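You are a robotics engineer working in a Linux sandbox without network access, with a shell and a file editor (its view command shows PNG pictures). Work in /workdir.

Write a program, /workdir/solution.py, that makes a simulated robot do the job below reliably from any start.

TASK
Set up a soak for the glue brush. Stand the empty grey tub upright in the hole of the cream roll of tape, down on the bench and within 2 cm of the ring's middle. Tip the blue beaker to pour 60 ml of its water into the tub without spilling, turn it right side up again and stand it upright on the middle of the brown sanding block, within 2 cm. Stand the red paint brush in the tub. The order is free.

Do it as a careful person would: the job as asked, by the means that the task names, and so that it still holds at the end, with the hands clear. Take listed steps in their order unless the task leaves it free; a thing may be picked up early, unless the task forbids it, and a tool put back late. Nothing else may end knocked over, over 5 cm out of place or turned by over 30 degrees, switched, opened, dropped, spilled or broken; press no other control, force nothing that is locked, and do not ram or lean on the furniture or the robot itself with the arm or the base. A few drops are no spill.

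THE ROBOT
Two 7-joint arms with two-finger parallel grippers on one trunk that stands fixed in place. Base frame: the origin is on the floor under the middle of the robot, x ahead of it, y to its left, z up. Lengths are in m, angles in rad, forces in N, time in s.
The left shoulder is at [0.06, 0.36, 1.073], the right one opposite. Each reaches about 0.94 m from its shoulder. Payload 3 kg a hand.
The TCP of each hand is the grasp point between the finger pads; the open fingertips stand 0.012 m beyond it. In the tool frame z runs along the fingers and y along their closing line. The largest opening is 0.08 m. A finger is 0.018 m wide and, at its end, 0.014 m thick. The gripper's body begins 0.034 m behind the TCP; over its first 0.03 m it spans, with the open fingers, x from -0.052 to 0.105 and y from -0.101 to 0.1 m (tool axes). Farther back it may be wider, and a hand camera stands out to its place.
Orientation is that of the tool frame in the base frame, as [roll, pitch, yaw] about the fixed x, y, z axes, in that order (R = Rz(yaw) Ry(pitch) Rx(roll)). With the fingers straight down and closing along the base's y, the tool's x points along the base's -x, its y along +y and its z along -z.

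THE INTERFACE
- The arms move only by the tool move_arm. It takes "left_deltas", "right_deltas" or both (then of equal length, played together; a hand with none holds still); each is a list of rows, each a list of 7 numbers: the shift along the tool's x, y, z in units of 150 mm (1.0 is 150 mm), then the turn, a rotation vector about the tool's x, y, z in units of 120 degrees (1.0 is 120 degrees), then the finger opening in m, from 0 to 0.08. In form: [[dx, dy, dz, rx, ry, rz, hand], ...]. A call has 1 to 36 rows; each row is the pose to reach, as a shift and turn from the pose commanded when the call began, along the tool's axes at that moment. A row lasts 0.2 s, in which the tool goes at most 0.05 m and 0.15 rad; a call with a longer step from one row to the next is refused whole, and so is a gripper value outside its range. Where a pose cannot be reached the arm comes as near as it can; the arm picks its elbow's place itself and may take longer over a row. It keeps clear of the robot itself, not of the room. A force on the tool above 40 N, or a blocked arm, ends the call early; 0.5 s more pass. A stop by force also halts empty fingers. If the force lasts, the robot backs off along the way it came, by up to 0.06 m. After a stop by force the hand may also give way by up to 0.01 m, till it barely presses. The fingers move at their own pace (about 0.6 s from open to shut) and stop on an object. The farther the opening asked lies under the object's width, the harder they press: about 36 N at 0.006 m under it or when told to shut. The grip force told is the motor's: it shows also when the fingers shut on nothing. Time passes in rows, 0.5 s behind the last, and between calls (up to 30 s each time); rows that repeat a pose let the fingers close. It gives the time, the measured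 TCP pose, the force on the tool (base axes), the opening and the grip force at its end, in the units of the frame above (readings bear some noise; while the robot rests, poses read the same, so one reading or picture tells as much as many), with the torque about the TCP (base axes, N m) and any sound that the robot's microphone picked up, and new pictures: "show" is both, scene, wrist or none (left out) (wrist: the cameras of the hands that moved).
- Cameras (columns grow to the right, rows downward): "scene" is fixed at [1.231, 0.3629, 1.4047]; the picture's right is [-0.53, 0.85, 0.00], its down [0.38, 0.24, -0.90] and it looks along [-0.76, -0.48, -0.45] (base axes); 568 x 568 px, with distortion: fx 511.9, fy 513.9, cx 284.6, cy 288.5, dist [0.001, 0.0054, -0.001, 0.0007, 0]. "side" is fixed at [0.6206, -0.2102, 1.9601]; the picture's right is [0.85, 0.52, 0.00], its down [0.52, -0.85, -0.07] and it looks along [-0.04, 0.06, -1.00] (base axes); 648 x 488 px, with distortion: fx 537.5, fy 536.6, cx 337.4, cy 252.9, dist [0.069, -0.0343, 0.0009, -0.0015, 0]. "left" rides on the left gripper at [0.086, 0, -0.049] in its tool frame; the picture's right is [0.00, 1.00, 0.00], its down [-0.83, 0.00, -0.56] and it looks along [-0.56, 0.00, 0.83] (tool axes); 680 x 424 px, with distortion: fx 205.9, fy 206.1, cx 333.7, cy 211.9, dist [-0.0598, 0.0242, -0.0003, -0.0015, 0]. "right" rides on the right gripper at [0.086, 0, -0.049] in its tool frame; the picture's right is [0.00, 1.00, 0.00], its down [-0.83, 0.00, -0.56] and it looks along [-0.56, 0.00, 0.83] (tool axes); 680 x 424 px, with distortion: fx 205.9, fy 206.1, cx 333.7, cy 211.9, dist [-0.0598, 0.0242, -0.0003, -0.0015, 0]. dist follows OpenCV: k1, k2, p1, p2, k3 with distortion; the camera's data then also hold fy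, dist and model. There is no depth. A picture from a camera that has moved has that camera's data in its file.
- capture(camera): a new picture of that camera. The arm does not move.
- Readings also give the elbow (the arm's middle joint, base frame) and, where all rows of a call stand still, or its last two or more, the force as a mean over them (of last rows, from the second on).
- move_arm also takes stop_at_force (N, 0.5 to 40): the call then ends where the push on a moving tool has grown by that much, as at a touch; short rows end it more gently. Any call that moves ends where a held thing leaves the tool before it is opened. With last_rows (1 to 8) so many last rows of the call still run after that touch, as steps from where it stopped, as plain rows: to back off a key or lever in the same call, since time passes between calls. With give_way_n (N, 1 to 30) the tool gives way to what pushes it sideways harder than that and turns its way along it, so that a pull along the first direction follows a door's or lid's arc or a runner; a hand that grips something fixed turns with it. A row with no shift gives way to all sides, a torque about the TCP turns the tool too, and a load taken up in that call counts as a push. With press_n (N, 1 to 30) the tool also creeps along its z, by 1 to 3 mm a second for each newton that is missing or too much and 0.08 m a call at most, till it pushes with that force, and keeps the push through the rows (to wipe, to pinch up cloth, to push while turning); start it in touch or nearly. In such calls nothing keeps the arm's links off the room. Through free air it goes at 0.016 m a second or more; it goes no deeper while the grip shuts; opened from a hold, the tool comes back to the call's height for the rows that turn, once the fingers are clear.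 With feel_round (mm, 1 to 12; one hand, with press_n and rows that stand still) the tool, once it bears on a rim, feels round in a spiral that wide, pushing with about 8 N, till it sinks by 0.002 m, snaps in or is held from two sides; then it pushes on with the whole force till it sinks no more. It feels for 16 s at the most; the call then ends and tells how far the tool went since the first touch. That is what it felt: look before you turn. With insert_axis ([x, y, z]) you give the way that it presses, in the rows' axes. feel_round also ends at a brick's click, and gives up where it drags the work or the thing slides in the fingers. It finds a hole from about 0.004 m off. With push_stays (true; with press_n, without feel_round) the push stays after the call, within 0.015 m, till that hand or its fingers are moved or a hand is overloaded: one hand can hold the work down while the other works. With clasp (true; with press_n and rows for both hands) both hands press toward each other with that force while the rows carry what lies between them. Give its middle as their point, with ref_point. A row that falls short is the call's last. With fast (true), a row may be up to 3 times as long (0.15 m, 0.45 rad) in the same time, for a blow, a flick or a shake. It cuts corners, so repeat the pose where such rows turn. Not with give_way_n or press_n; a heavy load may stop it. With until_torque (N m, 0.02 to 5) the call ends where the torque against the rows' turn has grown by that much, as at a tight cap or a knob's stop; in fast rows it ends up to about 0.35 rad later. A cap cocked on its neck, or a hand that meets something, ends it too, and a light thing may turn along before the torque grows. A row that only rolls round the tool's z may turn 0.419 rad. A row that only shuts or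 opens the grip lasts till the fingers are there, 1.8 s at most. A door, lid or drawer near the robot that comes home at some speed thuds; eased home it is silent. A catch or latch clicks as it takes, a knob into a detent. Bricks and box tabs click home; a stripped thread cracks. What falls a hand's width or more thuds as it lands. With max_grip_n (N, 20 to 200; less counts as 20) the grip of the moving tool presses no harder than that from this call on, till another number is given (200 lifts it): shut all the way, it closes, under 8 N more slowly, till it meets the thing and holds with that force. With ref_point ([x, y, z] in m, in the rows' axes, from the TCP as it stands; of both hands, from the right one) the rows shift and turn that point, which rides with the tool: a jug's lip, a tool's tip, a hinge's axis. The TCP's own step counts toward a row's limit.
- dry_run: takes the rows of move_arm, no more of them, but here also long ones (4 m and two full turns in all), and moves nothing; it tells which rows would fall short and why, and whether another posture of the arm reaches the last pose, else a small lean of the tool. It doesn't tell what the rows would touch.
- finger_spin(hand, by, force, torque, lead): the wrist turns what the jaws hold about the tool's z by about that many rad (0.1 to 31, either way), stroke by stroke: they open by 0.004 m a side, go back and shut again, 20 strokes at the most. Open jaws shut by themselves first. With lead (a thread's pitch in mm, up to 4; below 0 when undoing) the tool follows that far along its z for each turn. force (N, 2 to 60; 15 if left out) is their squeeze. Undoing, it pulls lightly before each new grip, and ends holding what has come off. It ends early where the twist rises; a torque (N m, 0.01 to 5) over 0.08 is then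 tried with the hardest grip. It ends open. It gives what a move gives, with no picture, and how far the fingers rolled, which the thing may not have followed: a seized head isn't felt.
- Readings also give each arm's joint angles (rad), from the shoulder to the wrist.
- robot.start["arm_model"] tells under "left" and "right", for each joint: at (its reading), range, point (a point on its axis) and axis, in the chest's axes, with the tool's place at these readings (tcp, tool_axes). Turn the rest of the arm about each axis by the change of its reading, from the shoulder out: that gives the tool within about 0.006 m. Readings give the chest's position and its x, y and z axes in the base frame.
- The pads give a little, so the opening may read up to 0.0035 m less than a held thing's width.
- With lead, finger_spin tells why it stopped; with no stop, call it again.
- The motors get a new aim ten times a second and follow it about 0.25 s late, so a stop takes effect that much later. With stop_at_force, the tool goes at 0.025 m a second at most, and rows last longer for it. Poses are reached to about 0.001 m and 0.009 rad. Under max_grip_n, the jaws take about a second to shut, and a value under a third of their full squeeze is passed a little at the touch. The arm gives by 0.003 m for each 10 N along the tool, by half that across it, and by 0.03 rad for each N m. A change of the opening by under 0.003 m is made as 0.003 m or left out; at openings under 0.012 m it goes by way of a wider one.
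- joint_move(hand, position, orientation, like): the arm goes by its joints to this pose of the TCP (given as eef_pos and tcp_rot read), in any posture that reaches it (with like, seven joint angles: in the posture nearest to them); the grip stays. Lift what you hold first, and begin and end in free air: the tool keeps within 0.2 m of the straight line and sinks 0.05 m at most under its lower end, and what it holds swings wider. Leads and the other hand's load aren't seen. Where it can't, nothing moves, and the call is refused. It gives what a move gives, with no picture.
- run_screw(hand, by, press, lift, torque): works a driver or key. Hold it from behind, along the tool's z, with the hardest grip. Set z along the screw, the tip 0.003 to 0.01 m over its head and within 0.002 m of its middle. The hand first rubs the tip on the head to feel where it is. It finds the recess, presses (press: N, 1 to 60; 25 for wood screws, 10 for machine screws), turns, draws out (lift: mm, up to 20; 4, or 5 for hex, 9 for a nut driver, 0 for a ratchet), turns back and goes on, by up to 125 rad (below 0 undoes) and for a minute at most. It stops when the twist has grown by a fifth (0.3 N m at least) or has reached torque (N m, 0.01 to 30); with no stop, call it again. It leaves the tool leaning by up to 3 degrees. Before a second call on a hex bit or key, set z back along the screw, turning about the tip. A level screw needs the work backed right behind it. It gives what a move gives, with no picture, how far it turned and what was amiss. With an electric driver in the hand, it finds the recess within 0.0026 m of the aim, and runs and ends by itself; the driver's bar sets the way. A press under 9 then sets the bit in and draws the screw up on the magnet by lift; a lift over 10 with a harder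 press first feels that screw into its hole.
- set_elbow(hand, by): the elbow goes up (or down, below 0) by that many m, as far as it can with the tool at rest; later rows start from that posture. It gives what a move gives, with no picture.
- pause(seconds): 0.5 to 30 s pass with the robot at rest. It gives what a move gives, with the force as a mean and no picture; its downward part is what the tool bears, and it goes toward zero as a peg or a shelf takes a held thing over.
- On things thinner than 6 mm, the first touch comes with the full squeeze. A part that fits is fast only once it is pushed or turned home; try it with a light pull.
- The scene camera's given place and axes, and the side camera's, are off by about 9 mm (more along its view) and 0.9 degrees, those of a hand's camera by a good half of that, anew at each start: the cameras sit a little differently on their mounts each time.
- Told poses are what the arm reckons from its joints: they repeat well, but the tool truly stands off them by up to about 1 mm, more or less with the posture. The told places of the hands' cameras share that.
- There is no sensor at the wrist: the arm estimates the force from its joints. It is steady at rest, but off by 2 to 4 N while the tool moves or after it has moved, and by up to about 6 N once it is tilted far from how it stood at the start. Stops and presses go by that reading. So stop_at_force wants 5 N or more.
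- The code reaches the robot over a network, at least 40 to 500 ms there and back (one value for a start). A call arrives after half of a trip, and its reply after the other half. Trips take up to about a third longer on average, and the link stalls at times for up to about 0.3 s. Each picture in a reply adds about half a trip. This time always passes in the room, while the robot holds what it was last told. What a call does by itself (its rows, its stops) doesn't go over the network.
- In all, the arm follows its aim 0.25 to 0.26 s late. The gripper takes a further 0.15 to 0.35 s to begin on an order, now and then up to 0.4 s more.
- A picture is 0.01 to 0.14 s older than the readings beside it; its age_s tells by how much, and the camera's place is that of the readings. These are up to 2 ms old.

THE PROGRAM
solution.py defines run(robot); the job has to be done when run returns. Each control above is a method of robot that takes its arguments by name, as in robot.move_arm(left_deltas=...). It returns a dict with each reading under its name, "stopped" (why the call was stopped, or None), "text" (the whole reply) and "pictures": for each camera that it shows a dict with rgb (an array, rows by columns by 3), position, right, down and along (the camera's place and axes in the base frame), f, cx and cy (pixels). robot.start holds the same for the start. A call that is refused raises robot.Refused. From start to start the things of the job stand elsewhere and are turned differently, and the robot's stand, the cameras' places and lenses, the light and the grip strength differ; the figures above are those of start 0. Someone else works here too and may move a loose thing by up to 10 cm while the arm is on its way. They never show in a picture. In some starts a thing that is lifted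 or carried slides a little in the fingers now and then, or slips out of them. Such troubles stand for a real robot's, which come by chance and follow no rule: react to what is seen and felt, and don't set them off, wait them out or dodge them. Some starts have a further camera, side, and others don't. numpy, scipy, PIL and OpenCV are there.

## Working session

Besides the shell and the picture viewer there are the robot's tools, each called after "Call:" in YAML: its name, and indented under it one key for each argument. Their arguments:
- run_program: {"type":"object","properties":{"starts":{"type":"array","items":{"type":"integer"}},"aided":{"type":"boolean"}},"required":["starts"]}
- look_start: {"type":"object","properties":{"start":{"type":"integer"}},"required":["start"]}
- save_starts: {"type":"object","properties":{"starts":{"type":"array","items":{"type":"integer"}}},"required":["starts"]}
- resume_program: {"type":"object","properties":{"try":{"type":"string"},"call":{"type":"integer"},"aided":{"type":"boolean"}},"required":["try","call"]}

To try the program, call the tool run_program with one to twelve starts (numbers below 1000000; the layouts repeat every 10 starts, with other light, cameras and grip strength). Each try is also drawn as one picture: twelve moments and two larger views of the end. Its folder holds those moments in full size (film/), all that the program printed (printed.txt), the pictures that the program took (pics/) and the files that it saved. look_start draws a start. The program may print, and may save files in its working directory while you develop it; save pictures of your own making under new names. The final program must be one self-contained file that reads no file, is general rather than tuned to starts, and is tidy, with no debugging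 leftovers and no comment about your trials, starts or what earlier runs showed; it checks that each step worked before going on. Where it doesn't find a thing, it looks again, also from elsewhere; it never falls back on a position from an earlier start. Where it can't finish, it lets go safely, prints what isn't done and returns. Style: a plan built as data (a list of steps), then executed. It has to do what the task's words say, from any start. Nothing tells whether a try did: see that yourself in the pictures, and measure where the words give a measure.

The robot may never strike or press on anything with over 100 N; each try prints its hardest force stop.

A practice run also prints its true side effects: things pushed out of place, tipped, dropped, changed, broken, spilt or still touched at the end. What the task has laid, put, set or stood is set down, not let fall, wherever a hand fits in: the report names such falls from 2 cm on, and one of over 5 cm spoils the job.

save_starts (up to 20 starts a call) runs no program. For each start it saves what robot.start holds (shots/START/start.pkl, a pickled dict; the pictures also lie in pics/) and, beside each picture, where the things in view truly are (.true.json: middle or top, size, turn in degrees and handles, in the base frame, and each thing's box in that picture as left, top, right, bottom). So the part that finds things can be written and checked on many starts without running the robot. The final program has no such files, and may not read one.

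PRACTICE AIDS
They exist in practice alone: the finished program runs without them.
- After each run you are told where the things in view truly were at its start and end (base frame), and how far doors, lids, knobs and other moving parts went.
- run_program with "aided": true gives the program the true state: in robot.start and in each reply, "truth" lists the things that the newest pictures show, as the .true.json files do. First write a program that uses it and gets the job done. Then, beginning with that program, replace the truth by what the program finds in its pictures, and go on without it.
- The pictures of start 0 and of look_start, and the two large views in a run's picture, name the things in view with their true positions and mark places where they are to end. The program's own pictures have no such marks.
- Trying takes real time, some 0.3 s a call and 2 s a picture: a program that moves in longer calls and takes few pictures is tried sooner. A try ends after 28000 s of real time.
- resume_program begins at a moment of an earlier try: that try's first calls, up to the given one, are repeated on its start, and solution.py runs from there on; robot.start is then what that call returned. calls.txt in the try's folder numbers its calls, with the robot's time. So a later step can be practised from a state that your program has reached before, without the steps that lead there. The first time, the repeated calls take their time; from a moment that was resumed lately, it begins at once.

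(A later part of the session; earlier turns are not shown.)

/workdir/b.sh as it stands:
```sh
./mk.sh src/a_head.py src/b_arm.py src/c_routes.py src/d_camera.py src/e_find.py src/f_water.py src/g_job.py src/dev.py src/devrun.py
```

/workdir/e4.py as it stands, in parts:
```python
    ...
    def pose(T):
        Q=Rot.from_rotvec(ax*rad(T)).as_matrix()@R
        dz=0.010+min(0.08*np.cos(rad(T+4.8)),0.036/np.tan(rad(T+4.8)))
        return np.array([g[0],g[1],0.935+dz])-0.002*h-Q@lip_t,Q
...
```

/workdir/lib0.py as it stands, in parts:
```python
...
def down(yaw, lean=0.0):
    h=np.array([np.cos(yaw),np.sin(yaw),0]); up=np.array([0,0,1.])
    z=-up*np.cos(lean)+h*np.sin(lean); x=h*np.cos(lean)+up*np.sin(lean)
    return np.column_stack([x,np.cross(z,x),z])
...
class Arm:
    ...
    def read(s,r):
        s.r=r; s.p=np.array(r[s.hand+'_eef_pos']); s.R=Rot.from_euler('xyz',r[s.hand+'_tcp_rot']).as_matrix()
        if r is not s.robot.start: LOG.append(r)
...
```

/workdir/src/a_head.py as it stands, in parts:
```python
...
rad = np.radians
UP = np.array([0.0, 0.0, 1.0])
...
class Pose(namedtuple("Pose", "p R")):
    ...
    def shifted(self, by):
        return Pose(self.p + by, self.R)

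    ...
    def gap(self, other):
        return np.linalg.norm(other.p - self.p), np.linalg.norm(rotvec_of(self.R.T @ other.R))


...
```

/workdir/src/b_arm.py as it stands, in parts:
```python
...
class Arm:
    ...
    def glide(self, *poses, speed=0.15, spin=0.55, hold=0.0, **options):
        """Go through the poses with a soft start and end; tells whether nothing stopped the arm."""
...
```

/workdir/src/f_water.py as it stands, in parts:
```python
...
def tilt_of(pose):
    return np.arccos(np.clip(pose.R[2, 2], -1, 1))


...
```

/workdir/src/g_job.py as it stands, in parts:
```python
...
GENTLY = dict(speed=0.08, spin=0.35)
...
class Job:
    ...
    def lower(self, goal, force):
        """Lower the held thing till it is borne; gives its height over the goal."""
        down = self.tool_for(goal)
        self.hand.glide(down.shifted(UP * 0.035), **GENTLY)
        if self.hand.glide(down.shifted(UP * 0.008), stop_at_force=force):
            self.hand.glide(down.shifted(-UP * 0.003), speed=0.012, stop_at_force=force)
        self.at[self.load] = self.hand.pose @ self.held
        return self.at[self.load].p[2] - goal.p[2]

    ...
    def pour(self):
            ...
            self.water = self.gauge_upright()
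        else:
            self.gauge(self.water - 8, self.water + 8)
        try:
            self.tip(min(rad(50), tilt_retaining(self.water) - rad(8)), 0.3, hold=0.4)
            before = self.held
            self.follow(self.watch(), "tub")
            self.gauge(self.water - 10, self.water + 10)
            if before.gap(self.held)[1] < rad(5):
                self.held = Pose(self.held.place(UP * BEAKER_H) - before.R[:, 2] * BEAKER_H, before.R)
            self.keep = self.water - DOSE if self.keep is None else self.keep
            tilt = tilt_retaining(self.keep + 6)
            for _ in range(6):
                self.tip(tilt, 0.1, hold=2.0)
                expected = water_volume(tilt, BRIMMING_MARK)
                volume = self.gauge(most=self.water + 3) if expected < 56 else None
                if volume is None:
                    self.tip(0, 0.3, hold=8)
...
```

```bash
cd /workdir && cut -c1-210 runs/013_start20/dbg.txt | sed 's/ q=\[[^]]*\]//' | grep -v ' picture$'
```

```text
1 survey r t=1.5 [ 0.4995 -0.45    1.1496] off=[-0.4  0.  -0.3] o=0.0799 g=0.1 F=[0.3, 0.9, 0.6] []
2 survey l t=3.4 [0.6202 0.2788 1.1303] off=[ 0.2 -1.   0.2] o=0.0799 g=0.0 F=[0.7, 1.3, -0.3] []
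4 survey l t=7.1 [0.64   0.4205 1.0501] off=[0.  0.4 0.1] o=0.0799 g=0.2 F=[-0.4, 0.2, -1.7] []
6 survey l t=10.4 [0.6998 0.2804 1.0402] off=[-0.2  0.3  0.2] o=0.0799 g=0.1 F=[0.3, 2.6, 0.4] []
8 survey l t=13.8 [0.6203 0.1    1.0504] off=[0.2 0.  0.3] o=0.0799 g=0.1 F=[1.3, 1.1, -0.4] []
10 survey l t=16.9 [0.6597 0.0498 1.1007] off=[-0.2 -0.2  0.6] o=0.0799 g=0.0 F=[-2.4, 0.0, -1.7] []
12 survey l t=20.9 [0.4998 0.4501 1.1498] off=[-0.2  0.1 -0.2] o=0.0799 g=0.0 F=[0.5, 0.3, -0.4] []
13 survey r t=22.4 [ 0.6203 -0.2798  1.1296] off=[ 0.2  0.2 -0.3] o=0.0799 g=0.1 F=[0.0, 0.4, 0.1] []
15 survey r t=25.3 [ 0.6397 -0.4199  1.0496] off=[-0.2  0.1 -0.3] o=0.0799 g=0.1 F=[0.3, 0.8, -1.5] []
17 survey r t=28.6 [ 0.7001 -0.2801  1.0404] off=[ 0.1 -0.1  0.3] o=0.0799 g=0.0 F=[1.7, -1.2, -2.3] []
19 survey r t=32.0 [ 0.6201 -0.1001  1.0499] off=[ 0.1 -0.1 -0.1] o=0.0799 g=0.1 F=[-0.1, -0.8, -1.1] []
21 survey r t=35.1 [ 0.66   -0.0506  1.1003] off=[ 0.  -0.5  0.2] o=0.0799 g=0.2 F=[0.6, -2.0, -0.6] []
23 take_tub r t=42.2 [ 0.7136 -0.0591  1.0505] off=[-0.1 -0.3  0.1] o=0.0799 g=0.1 F=[0.0, -0.4, -0.3] []
   spot ring again [ 0.7491 -0.0418  0.8503] support 0.85 seen 1.00 moved 0.9
25 take_tub r t=44.6 [ 0.5938 -0.3042  1.0499] off=[-0.2 -0.2 -0.3] o=0.0799 g=0.0 F=[0.7, 0.0, -0.6] []
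   spot tub again [ 0.5943 -0.3036  0.85  ] support 0.83 seen 1.00 moved 0.5
27 take_tub r t=46.3 [ 0.594  -0.3041  1.0566] off=[-0.2 -0.4  0.2] o=0.0799 g=0.1 F=[0.6, -0.7, -2.4] []
   spot tub again [ 0.5941 -0.3039  0.8502] support 0.87 seen 1.00 moved 0.4
29 take_tub r t=48.0 [ 0.5946 -0.304   0.9915] off=[ 0.4 -0.   0.1] o=0.0799 g=0.0 F=[-0.8, 0.3, 1.5] []
   spot tub again [ 0.594  -0.3036  0.8501] support 0.76 seen 1.00 moved 0.3
31 take_tub r t=49.4 [ 0.594  -0.3037  0.9581] off=[ 0.  -0.  -0.2] o=0.0799 g=0.1 F=[-0.2, 1.3, -2.0] []
   spot tub again [ 0.5944 -0.3036  0.8503] support 0.73 seen 1.00 moved 0.4
33 take_tub r t=50.5 [ 0.5941 -0.3037  0.9584] off=[-0.2 -0.1  0.1] o=0.0799 g=0.0 F=[0.0, 1.1, -1.7] []
34 take_tub r t=52.8 [ 0.5942 -0.3036  0.9166] off=[-0.2  0.   0.2] o=0.0799 g=0.1 F=[0.6, -1.2, -0.9] []
35 take_tub r t=54.6 [ 0.5944 -0.3037  0.9165] off=[ 0.  -0.1  0.1] o=0.0749 g=25.6 F=[-0.3, -0.5, 0.1] []
   watch tub [-0.3 -0.3 65.9] turn 0.3 support 0.77
37 seat_tub r t=57.0 [ 0.5944 -0.3033  0.9611] off=[ 0.1 -0.  -0.1] o=0.0749 g=27.1 F=[0.5, 0.6, -1.9] []
   watch tub [ 0.2 -0.3 65.1] turn 0.4 support 0.72
39 seat_tub r t=62.0 [ 0.7498 -0.041   0.9597] off=[-0.   0.1 -0.6] o=0.0749 g=26.2 F=[-0.2, 1.3, -1.1] []
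   watch tub [-0.2  0.2 65.6] turn 0.3 support 0.77
   spot ring again [ 0.7489 -0.0416  0.8504] support 0.97 seen 0.60 moved 0.3
41 seat_tub r t=63.3 [ 0.749  -0.0418  0.9482] off=[-0.1 -0.1  0.2] o=0.0749 g=26.7 F=[0.2, -0.6, -0.6] []
   watch tub [-0.5  0.3 65.6] turn 0.2 support 0.74
   spot ring again [ 0.7491 -0.0417  0.8503] support 0.98 seen 0.60 moved 0.2
43 seat_tub r t=64.8 [ 0.749  -0.0411  0.9504] off=[-0.2  0.6 -0.4] o=0.0749 g=25.9 F=[-0.2, -1.3, -0.8] []
44 seat_tub r t=66.4 [ 0.7485 -0.0419  0.9234] off=[-0.6 -0.1 -0.4] o=0.0749 g=25.6 F=[1.5, -0.2, -0.3] []
45 seat_tub r t=68.6 [ 0.7493 -0.0414  0.9164] off=[0.  0.3 2.8] o=0.0749 g=26.1 F=[-0.4, -1.2, 3.5] []
46 seat_tub r t=70.6 [ 0.7493 -0.0415  0.9164] off=[0.  0.2 2.2] o=0.0799 g=0.0 F=[0.8, -0.5, -1.2] []
47 seat_tub r t=72.8 [ 0.7496 -0.0414  0.9532] off=[ 0.   0.1 -0.8] o=0.0799 g=0.1 F=[2.0, -0.7, -2.1] []
48 seat_tub r t=74.8 [ 0.7493 -0.0412  1.0494] off=[-0.2  0.3 -0.7] o=0.0799 g=0.2 F=[0.4, -0.3, -0.9] []
49 tub_is_seated r t=76.2 [ 0.7136 -0.0577  1.0512] off=[0.1 0.3 0.7] o=0.0799 g=0.1 F=[0.7, 0.8, -0.9] []
   spot tub again [ 0.7488 -0.0421  0.8503] support 0.77 seen 1.00 moved 0.6
51 tub_is_seated r t=77.1 [ 0.7138 -0.0579  1.0508] off=[0.3 0.2 0.4] o=0.0799 g=0.0 F=[1.0, 0.9, -0.9] []
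   spot ring again [ 0.7486 -0.0423  0.8504] support 0.95 seen 0.48 moved 0.8
53 take_beaker r t=79.6 [ 0.7133 -0.0582  1.0904] off=[-0.2 -0.1 -0. ] o=0.0799 g=0.0 F=[-0.1, -0.6, -1.7] []
54 take_beaker r t=80.4 [ 0.7134 -0.0582  1.0904] off=[-0.1 -0.1 -0. ] o=0.0799 g=0.2 F=[-0.1, -0.6, -1.7] []
55 take_beaker r t=83.0 [ 0.5    -0.4501  1.1506] off=[ 0.  -0.1  0.5] o=0.0799 g=0.0 F=[0.5, 0.7, -1.2] []
56 take_beaker l t=85.5 [0.7382 0.1184 1.0497] off=[ 0.1 -0.1 -0.5] o=0.0799 g=0.2 F=[1.2, 1.7, -2.2] []
   spot beaker again [0.7632 0.1101 0.85  ] support 0.92 seen 1.00 moved 1.2
58 take_beaker l t=89.1 [0.7538 0.1355 1.0682] off=[-0.1  0.3  0.3] o=0.0799 g=0.1 F=[-1.0, 0.7, -0.3] []
   spot beaker again [0.7646 0.1105 0.8501] support 0.76 seen 1.00 moved 1.4
60 take_beaker l t=91.0 [0.7554 0.1354 0.9883] off=[ 0.1 -0.   0.4] o=0.0799 g=0.1 F=[-1.2, 1.6, -0.4] []
   spot beaker again [0.765  0.1099 0.8499] support 0.89 seen 1.00 moved 0.7
62 take_beaker l t=92.4 [0.7555 0.1346 0.9581] off=[-0.1 -0.2  0.2] o=0.0799 g=0.0 F=[-1.2, 2.6, -0.8] []
   spot beaker again [0.7652 0.1097 0.8497] support 0.87 seen 1.00 moved 0.3
64 take_beaker l t=93.5 [0.7555 0.1346 0.9582] off=[-0.3 -0.1  0.3] o=0.0799 g=0.1 F=[-1.1, 2.6, -0.9] []
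65 take_beaker l t=96.0 [0.7636 0.1147 0.9156] off=[0.1 0.2 0.2] o=0.0799 g=0.1 F=[-0.8, 1.4, -0.9] []
66 take_beaker l t=98.2 [0.7638 0.1148 0.9157] off=[0.3 0.3 0.3] o=0.0648 g=26.2 F=[-1.1, 1.6, -1.0] []
   watch beaker [-53.   -1.8  36.8] turn 0.0 support 0.85
68 take_beaker l t=102.9 [0.7617 0.1138 1.0242] off=[ 0.1 -0.1 -0.4] o=0.0648 g=25.5 F=[0.1, 2.3, -3.0] []
   watch beaker [-52.3  -1.7  37. ] turn 0.0 support 0.83
   gauge V 100.1 tilt 1.3 turn 1.8 evidence [0.52 0.39]
70 pour l t=106.4 [ 0.7655 -0.0052  1.0232] off=[-0.4  0.1 -0.4] o=0.0648 g=26.1 F=[0.8, 3.0, -1.9] []
71 pour l t=108.0 [ 0.7655 -0.005   1.0232] off=[-0.3  0.2 -0.3] o=0.0648 g=25.8 F=[0.6, 2.9, -1.8] []
   watch beaker [-54.2  -0.9  35.5] turn 0.0 support 0.85
   gauge V 101.4 tilt 0.9 turn 1.3 evidence [0.53 0.45]
73 pour l t=112.7 [ 0.7662 -0.0056  1.0022] off=[ 0.2 -0.1 -0. ] o=0.0648 g=25.9 F=[-1.9, 2.0, -1.0] []
   watch beaker [-53.5   0.2  36.5] turn 0.0 support 0.92
   spot tub again [ 0.7504 -0.0417  0.8505] support 0.94 seen 0.76 moved 1.6
   watch beaker [-53.5   0.2  36.5] turn 0.0 support 0.93
   gauge V 101.5 tilt 47.5 turn 6.0 evidence [0.56 0.33]
76 pour l t=119.8 [ 0.764  -0.0127  0.9911] off=[-0.  -0.6  0.2] o=0.0646 g=25.2 F=[-0.2, 0.0, -2.9] []
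   watch beaker [-55.7  -1.   31.1] turn 0.0 support 0.83
   gauge V 72.1 tilt 57.7 turn 7.6 evidence [0.29 0.3 ]
78 pour l t=125.1 [ 0.7645 -0.0116  0.9931] off=[ 0.4 -0.   0.2] o=0.0646 g=25.0 F=[1.5, 1.4, -2.4] []
   watch beaker [-51.7  -1.6  39.2] turn 0.0 support 0.79
   gauge V 53.4 tilt 63.2 turn 0.5 evidence [0.42 0.4 ]
80 pour l t=129.4 [ 0.7628 -0.0128  0.9913] off=[ 0.1 -0.2 -0.2] o=0.0646 g=24.9 F=[0.0, 0.7, -1.6] []
   watch beaker [-51.5  -1.3  39.7] turn 0.0 support 0.84
   gauge V 41.3 tilt 66.5 turn 0.5 evidence [0.47 0.48]
82 pour l t=135.1 [ 0.7682 -0.0045  1.0252] off=[0.2 0.1 0.3] o=0.0643 g=24.5 F=[-0.9, 2.3, -1.4] []
83 stand_beaker l t=139.7 [ 0.7681 -0.0045  1.025 ] off=[0.1 0.1 0.1] o=0.0643 g=24.1 F=[-1.0, 2.5, -1.3] []
   watch beaker [-50.1  -1.4  38.8] turn 0.0 support 0.83
   gauge V 44.2 tilt 1.6 turn 2.4 evidence [0.32 0.38]
85 stand_beaker l t=145.4 [0.5002 0.1893 1.0248] off=[-0.1  0.2 -0.2] o=0.0643 g=24.3 F=[-0.8, 0.4, -4.4] []
   watch beaker [-47.3  -3.1  40.3] turn 0.0 support 0.72
   spot block again [0.6188 0.1967 0.8503] support 0.87 seen 0.60 moved 1.4
87 stand_beaker l t=148.7 [0.6136 0.1999 1.0252] off=[ 0.  -0.4  0.1] o=0.0643 g=23.7 F=[-1.7, 1.9, -1.1] []
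88 stand_beaker l t=151.3 [0.6127 0.2013 0.9672] off=[ 0.  -0.1  0.1] o=0.0643 g=24.4 F=[-2.9, 0.7, -2.8] []
   watch beaker [-48.9  -3.4  40.9] turn 0.0 support 0.81
   gauge V 40.6 tilt 0.1 turn 0.0 evidence [0.57 0.43]
90 stand_beaker l t=152.6 [0.6129 0.201  0.9787] off=[ 0.2 -0.  -0. ] o=0.0643 g=25.1 F=[-1.2, 0.7, -3.9] []
91 stand_beaker l t=154.3 [0.613  0.2009 0.9521] off=[ 0.3 -0.1  0.3] o=0.0643 g=24.5 F=[-1.5, 0.9, -1.1] []
92 stand_beaker l t=156.7 [0.6127 0.2012 0.9437] off=[0. 0. 0.] o=0.0643 g=24.2 F=[-2.0, 0.5, -0.3] ["stopped in row 8 (left hand): the force on the tool changed by as muc
93 stand_beaker l t=158.2 [0.6127 0.2011 0.9437] off=[ 0.  -0.1  0. ] o=0.0799 g=0.0 F=[-2.0, 0.2, -0.5] []
94 stand_beaker l t=160.5 [0.5936 0.2283 0.9656] off=[-0.2 -0.3 -0.2] o=0.0799 g=0.1 F=[1.3, 1.5, -1.4] []
95 stand_beaker l t=162.3 [0.5932 0.2289 1.0501] off=[-0.6  0.2 -0.2] o=0.0799 g=0.0 F=[0.0, 2.2, -2.2] []
96 beaker_is_on_block l t=165.2 [0.6187 0.1963 1.0507] off=[-0.1 -0.3  0.3] o=0.0799 g=0.1 F=[-0.4, 0.9, -1.3] []
   spot beaker again [0.6167 0.1974 0.8797] support 0.94 seen 1.00 moved 2.2
98 beaker_is_on_block l t=166.1 [0.6187 0.1964 1.0507] off=[-0.1 -0.2  0.3] o=0.0799 g=0.0 F=[-0.2, 0.8, -1.3] []
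   spot block again [0.6199 0.1972 0.8502] support 0.74 seen 0.50 moved 1.3
100 take_brush l t=168.5 [0.6182 0.1963 1.0906] off=[-0.5 -0.2  0.2] o=0.0799 g=0.1 F=[0.1, -0.1, -2.3] []
101 take_brush l t=169.3 [0.6182 0.1963 1.0904] off=[-0.5 -0.2 -0. ] o=0.0799 g=0.1 F=[0.0, -0.1, -2.3] []
102 take_brush l t=170.9 [0.4994 0.4497 1.1497] off=[-0.5 -0.2 -0.2] o=0.0799 g=0.0 F=[0.0, -0.7, -1.2] []
103 take_brush r t=173.4 [ 0.7131 -0.0586  1.0501] off=[-0.5  0.  -0.2] o=0.0799 g=0.1 F=[-0.4, 0.7, -0.3] []
   spot tub again [ 0.7491 -0.0419  0.8505] support 0.75 seen 1.00 moved 1.3
105 take_brush r t=175.8 [ 0.6786 -0.5262  1.0505] off=[0.5 1.4 0.1] o=0.0799 g=0.1 F=[-0.7, 0.0, 0.1] []
   spot brush again [ 0.6791 -0.5296  0.8505] support 0.78 seen 1.00 moved 1.9
107 take_brush r t=179.3 [ 0.7664 -0.4178  1.0659] off=[-0.1 -0.5 -0.4] o=0.0799 g=0.1 F=[0.1, 0.4, -0.4] []
   spot brush again [ 0.6788 -0.5291  0.8504] support 0.90 seen 1.00 moved 0.6
109 take_brush r t=181.4 [ 0.7669 -0.4182  0.9561] off=[-0.1 -0.8 -0.3] o=0.0799 g=0.1 F=[-1.4, -0.6, 0.1] []
   spot brush again [ 0.6783 -0.529   0.8502] support 0.76 seen 1.00 moved 0.5
111 take_brush r t=183.0 [ 0.7667 -0.4173  0.897 ] off=[ 0.1 -0.1  0.4] o=0.0799 g=0.1 F=[0.0, -1.3, -1.3] []
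   spot brush again [ 0.678  -0.529   0.8506] support 0.72 seen 0.90 moved 0.4
113 take_brush r t=184.7 [ 0.7668 -0.417   0.8962] off=[ 0.1  0.5 -0.2] o=0.0451 g=0.0 F=[-1.2, -0.9, -1.1] []
114 take_brush r t=186.5 [ 0.7664 -0.4179  0.8663] off=[-0.2 -0.3 -0.1] o=0.0451 g=0.0 F=[0.7, 1.2, -0.8] []
115 take_brush r t=188.1 [ 0.7664 -0.4179  0.8664] off=[-0.2 -0.2 -0. ] o=0.023 g=26.2 F=[0.7, 1.3, -0.9] []
   watch brush [118.2  -0.6  77. ] turn 1.8 support 0.61
117 stand_brush r t=191.1 [ 0.7665 -0.4175  0.9679] off=[0. 0. 0.] o=0.0 g=19.4 F=[-1.1, -0.7, -1.4] ['stopped in row 8 (right hand): the held thing left the tool; 
SETBACK the right arm was stopped: stopped in row 8 (right hand): the held thing left the tool; the commanded pose is now the measured one
118 let_go r t=192.8 [ 0.7666 -0.4174  0.9684] off=[0.1 0.1 0.4] o=0.0797 g=0.0 F=[-1.2, -0.2, -1.3] []
119 let_go r t=195.0 [ 0.777  -0.4051  1.004 ] off=[ 0.3 -0.3 -0.4] o=0.0797 g=0.0 F=[0.0, -0.5, -3.6] []
120 let_go r t=196.5 [ 0.7767 -0.4043  1.0506] off=[0.  0.4 0.2] o=0.0797 g=0.1 F=[-0.4, 1.7, -0.7] []
121 brush r t=198.7 [ 0.7133 -0.0583  1.1297] off=[-0.2  0.  -0.5] o=0.0797 g=0.1 F=[-0.1, -0.4, -0.6] []
   spot tub again [ 0.749  -0.0419  0.8502] support 0.74 seen 1.00 moved 0.2
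   leaning 0.00
123 brush r t=200.8 [ 0.7133 -0.0586  1.1307] off=[-0.2 -0.3  0.3] o=0.0797 g=0.0 F=[0.9, 0.7, -0.7] []
   spot tub again [ 0.7492 -0.0421  0.8502] support 0.81 seen 1.00 moved 0.4
   leaning 0.00
125 take_brush r t=202.9 [ 0.7134 -0.0587  1.051 ] off=[-0.2 -0.1  0.5] o=0.0797 g=0.1 F=[-0.1, -1.4, -0.3] []
   spot tub again [ 0.7488 -0.0418  0.8502] support 0.76 seen 1.00 moved 0.5
127 take_brush r t=205.1 [ 0.7674 -0.4169  1.0502] off=[ 0.7  0.5 -0.1] o=0.0797 g=0.1 F=[0.3, -1.6, -1.3] []
   spot brush again [ 0.7664 -0.4172  0.8503] support 0.31 seen 1.00 moved 0.3
   spot brush search [ 0.6898 -0.5167  0.8504] score 0.65 support 0.87 seen 1.00
129 take_brush r t=210.8 [ 0.7792 -0.4093  1.0642] off=[-0.1 -0.2  0.3] o=0.0797 g=0.0 F=[0.4, -0.1, -1.0] []
   spot brush again [ 0.6895 -0.5163  0.8503] support 0.85 seen 1.00 moved 0.5
131 take_brush r t=213.0 [ 0.7793 -0.4085  0.9538] off=[-0.   0.4 -0. ] o=0.0797 g=0.0 F=[0.2, 2.1, 0.1] []
   spot brush again [ 0.6894 -0.5166  0.8505] support 0.74 seen 1.00 moved 0.3
133 take_brush r t=214.6 [ 0.7795 -0.4098  0.8939] off=[ 0.  -0.3  0.1] o=0.0797 g=0.0 F=[0.0, 0.8, 0.1] []
   spot brush again [ 0.6904 -0.5154  0.8504] support 0.18 seen 1.00 moved 1.6
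   spot brush search [ 0.617  -0.5083  0.8507] score 0.26 support 0.49 seen 1.00
SETBACK the brush has been moved
135 let_go r t=216.9 [ 0.7796 -0.4098  0.8941] off=[ 0.1 -0.2  0.2] o=0.0797 g=0.1 F=[0.1, 0.8, -0.1] []
136 let_go r t=219.1 [ 0.7795 -0.4093  0.9341] off=[-0.   0.2  0.2] o=0.0797 g=0.0 F=[0.8, -0.1, -2.0] []
137 let_go r t=221.1 [ 0.7793 -0.4092  1.0502] off=[-0.2  0.3 -0.1] o=0.0797 g=0.0 F=[1.1, -0.8, -1.3] []
138 brush r t=224.5 [ 0.7131 -0.0584  1.1301] off=[-0.3 -0.2 -0.2] o=0.0797 g=0.0 F=[0.7, -0.3, -0.6] []
   spot tub again [ 0.7491 -0.0418  0.8503] support 0.74 seen 1.00 moved 0.3
   leaning 0.00
140 brush r t=226.6 [ 0.7133 -0.0584  1.13  ] off=[-0.2 -0.1 -0.3] o=0.0797 g=0.1 F=[-1.3, -0.3, 0.4] []
   spot tub again [ 0.7491 -0.0418  0.8503] support 0.83 seen 1.00 moved 0.1
   leaning 0.00
142 take_brush r t=228.7 [ 0.7137 -0.0585  1.0511] off=[ 0.2 -0.2  0.6] o=0.0797 g=0.0 F=[1.1, 0.8, -1.7] []
   spot tub again [ 0.7484 -0.0419  0.8503] support 0.78 seen 1.00 moved 0.7
144 take_brush r t=231.5 [ 0.6175 -0.5075  1.0504] off=[0.4 0.6 0.1] o=0.0797 g=0.0 F=[0.0, 0.7, -0.4] []
   spot brush again [ 0.6181 -0.5103  0.8505] support 0.77 seen 1.00 moved 2.3
146 take_brush r t=234.7 [ 0.7162 -0.407   1.0666] off=[-0.   0.   0.1] o=0.0797 g=0.0 F=[-1.5, 1.1, -0.3] []
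   spot brush again [ 0.6178 -0.5097  0.8504] support 0.91 seen 1.00 moved 0.6
148 take_brush r t=236.9 [ 0.7163 -0.4072  0.9558] off=[-0.1 -0.2 -0.5] o=0.0797 g=0.0 F=[0.4, 0.6, 0.0] []
   spot brush again [ 0.6174 -0.5098  0.8507] support 0.78 seen 1.00 moved 0.4
150 take_brush r t=238.5 [ 0.7161 -0.4073  0.8959] off=[-0.3  0.1 -0.4] o=0.0797 g=0.0 F=[-0.5, 0.3, 1.5] []
   spot brush again [ 0.6169 -0.5097  0.851 ] support 0.70 seen 0.90 moved 0.5
152 take_brush r t=239.8 [ 0.7162 -0.4072  0.8962] off=[ 0.1  0.2 -0.2] o=0.0446 g=0.1 F=[-0.4, 0.3, 1.6] []
153 take_brush r t=241.5 [ 0.7161 -0.4072  0.8665] off=[0.  0.2 0. ] o=0.0446 g=0.0 F=[-0.1, -1.6, 0.5] []
154 take_brush r t=243.1 [ 0.716  -0.4072  0.8668] off=[-0.1  0.1  0.3] o=0.0233 g=25.8 F=[-0.9, -1.0, -0.7] []
   watch brush [127.1  -0.   68.6] turn 2.3 support 0.58
156 stand_brush r t=247.4 [ 0.7155 -0.4075  1.0664] off=[-0.5 -0.1 -0.1] o=0.0233 g=25.9 F=[-0.7, 0.3, -1.7] []
   watch brush [127.2   0.3  68.2] turn 0.1 support 0.60
158 stand_brush r t=252.5 [ 0.75   -0.033   1.1054] off=[0.7 0.2 0.4] o=0.0233 g=25.8 F=[0.1, -2.1, -2.4] []
   watch brush [127.1   0.2  69.4] turn 0.6 support 0.57
160 stand_brush r t=254.1 [ 0.7492 -0.0327  1.1052] off=[ 0.1  0.1 -0. ] o=0.0233 g=26.1 F=[0.0, -1.5, -2.6] []
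161 stand_brush r t=258.6 [ 0.7495 -0.0327  1.0102] off=[ 0.3  0.1 -0. ] o=0.0221 g=25.7 F=[-0.5, 0.3, -1.0] []
162 stand_brush r t=261.4 [ 0.7506 -0.0133  0.9971] off=[ 0.  -0.3 -0.4] o=0.0221 g=26.0 F=[2.3, -0.5, -0.5] []
163 stand_brush r t=262.8 [ 0.7506 -0.0133  0.9971] off=[ 0.  -0.3 -0.3] o=0.0451 g=0.0 F=[2.4, -0.6, -0.2] []
164 stand_brush r t=265.0 [ 0.7487 -0.0448  1.0212] off=[ 0.3 -0.2 -0.6] o=0.0451 g=0.1 F=[0.8, -1.4, -3.0] []
165 stand_brush r t=266.0 [ 0.7487 -0.0446  1.0499] off=[ 0.3 -0.  -0.3] o=0.0451 g=0.0 F=[0.3, -2.8, -3.6] []
166 stand_brush r t=268.2 [ 0.7461 -0.0761  1.0751] off=[-0.1 -0.   0.2] o=0.0451 g=0.0 F=[-1.0, 0.1, -2.5] []
167 stand_brush r t=269.6 [ 0.7455 -0.0758  1.1309] off=[-0.6  0.2  0.5] o=0.0451 g=0.1 F=[-0.3, -0.1, -3.1] []
168 brush_is_standing r t=272.7 [ 0.7133 -0.0581  1.1306] off=[-0.1 -0.   0.2] o=0.0451 g=0.0 F=[0.5, 0.6, 0.0] []
   spot tub again [ 0.7493 -0.0417  0.8502] support 0.73 seen 1.00 moved 1.0
   leaning 1.00
170 brush_is_standing r t=275.7 [ 0.4992 -0.45    1.1501] off=[-0.6  0.   0.1] o=0.0451 g=0.1 F=[0.3, 0.2, 0.2] []
```

View /workdir/runs/013_start20/film.png

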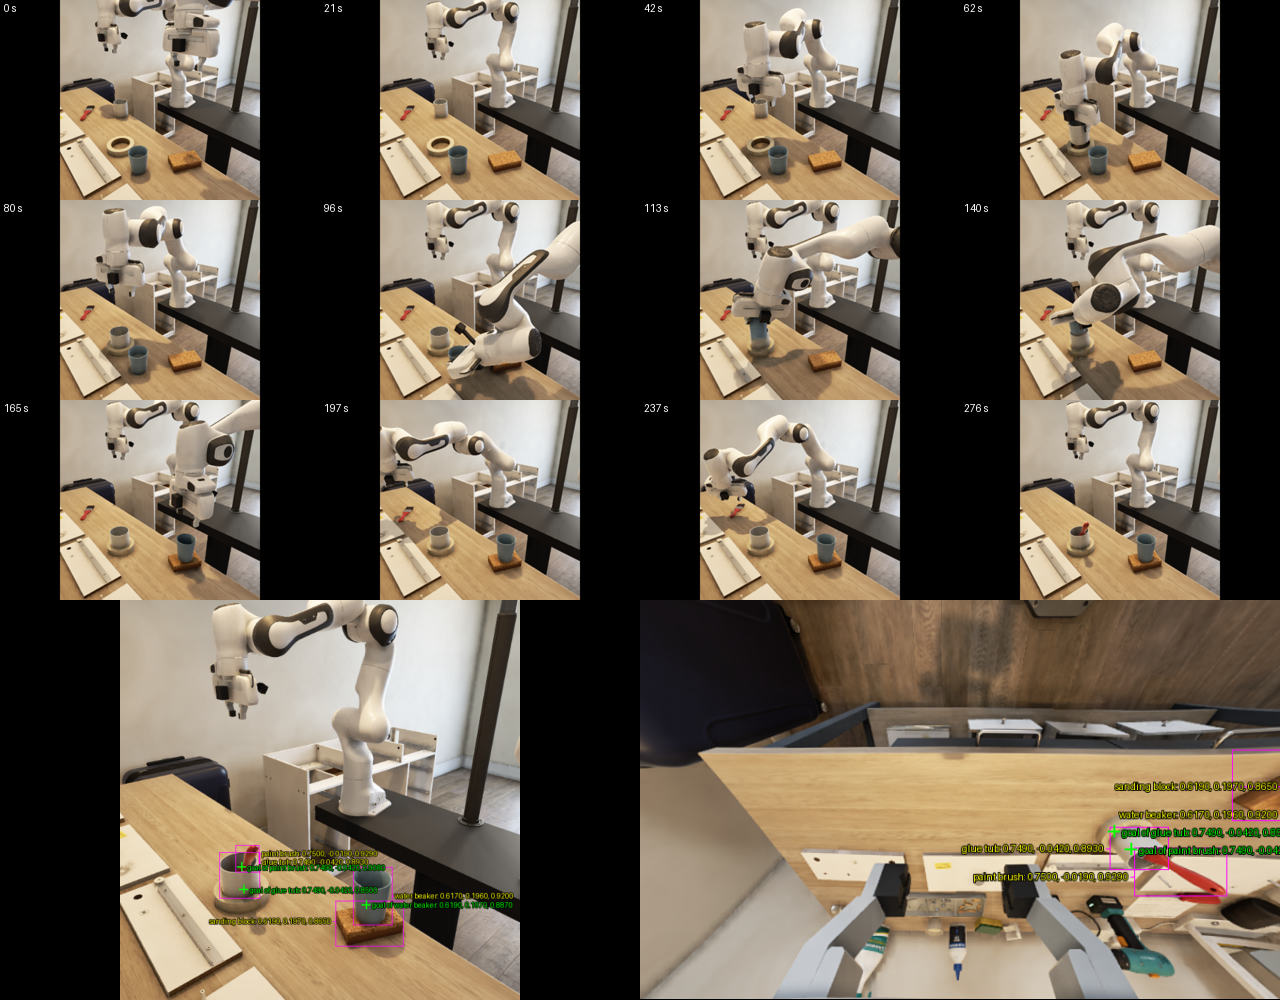

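```bash
cd /workdir && python3 - <<'E'
import re
s=open('src/g_job.py').read()
s=s.replace("""        self.hand.glide(down.shifted(UP * 0.035), **GENTLY)
        if self.hand.glide""","""        if self.hand.pose.p[2] > down.p[2] + 0.04:
            self.hand.glide(down.shifted(UP * 0.035), **GENTLY)
        if self.hand.glide""")
s=s.replace("""            if before.gap(self.held)[1] < rad(5):
""","""            if tilt_of(self.at["beaker"]) < tilt_of(self.hand.pose @ before) + rad(4):
""")
open('src/g_job.py','w').write(s)
E
./b.sh
```

```text
built 1418 lines
```

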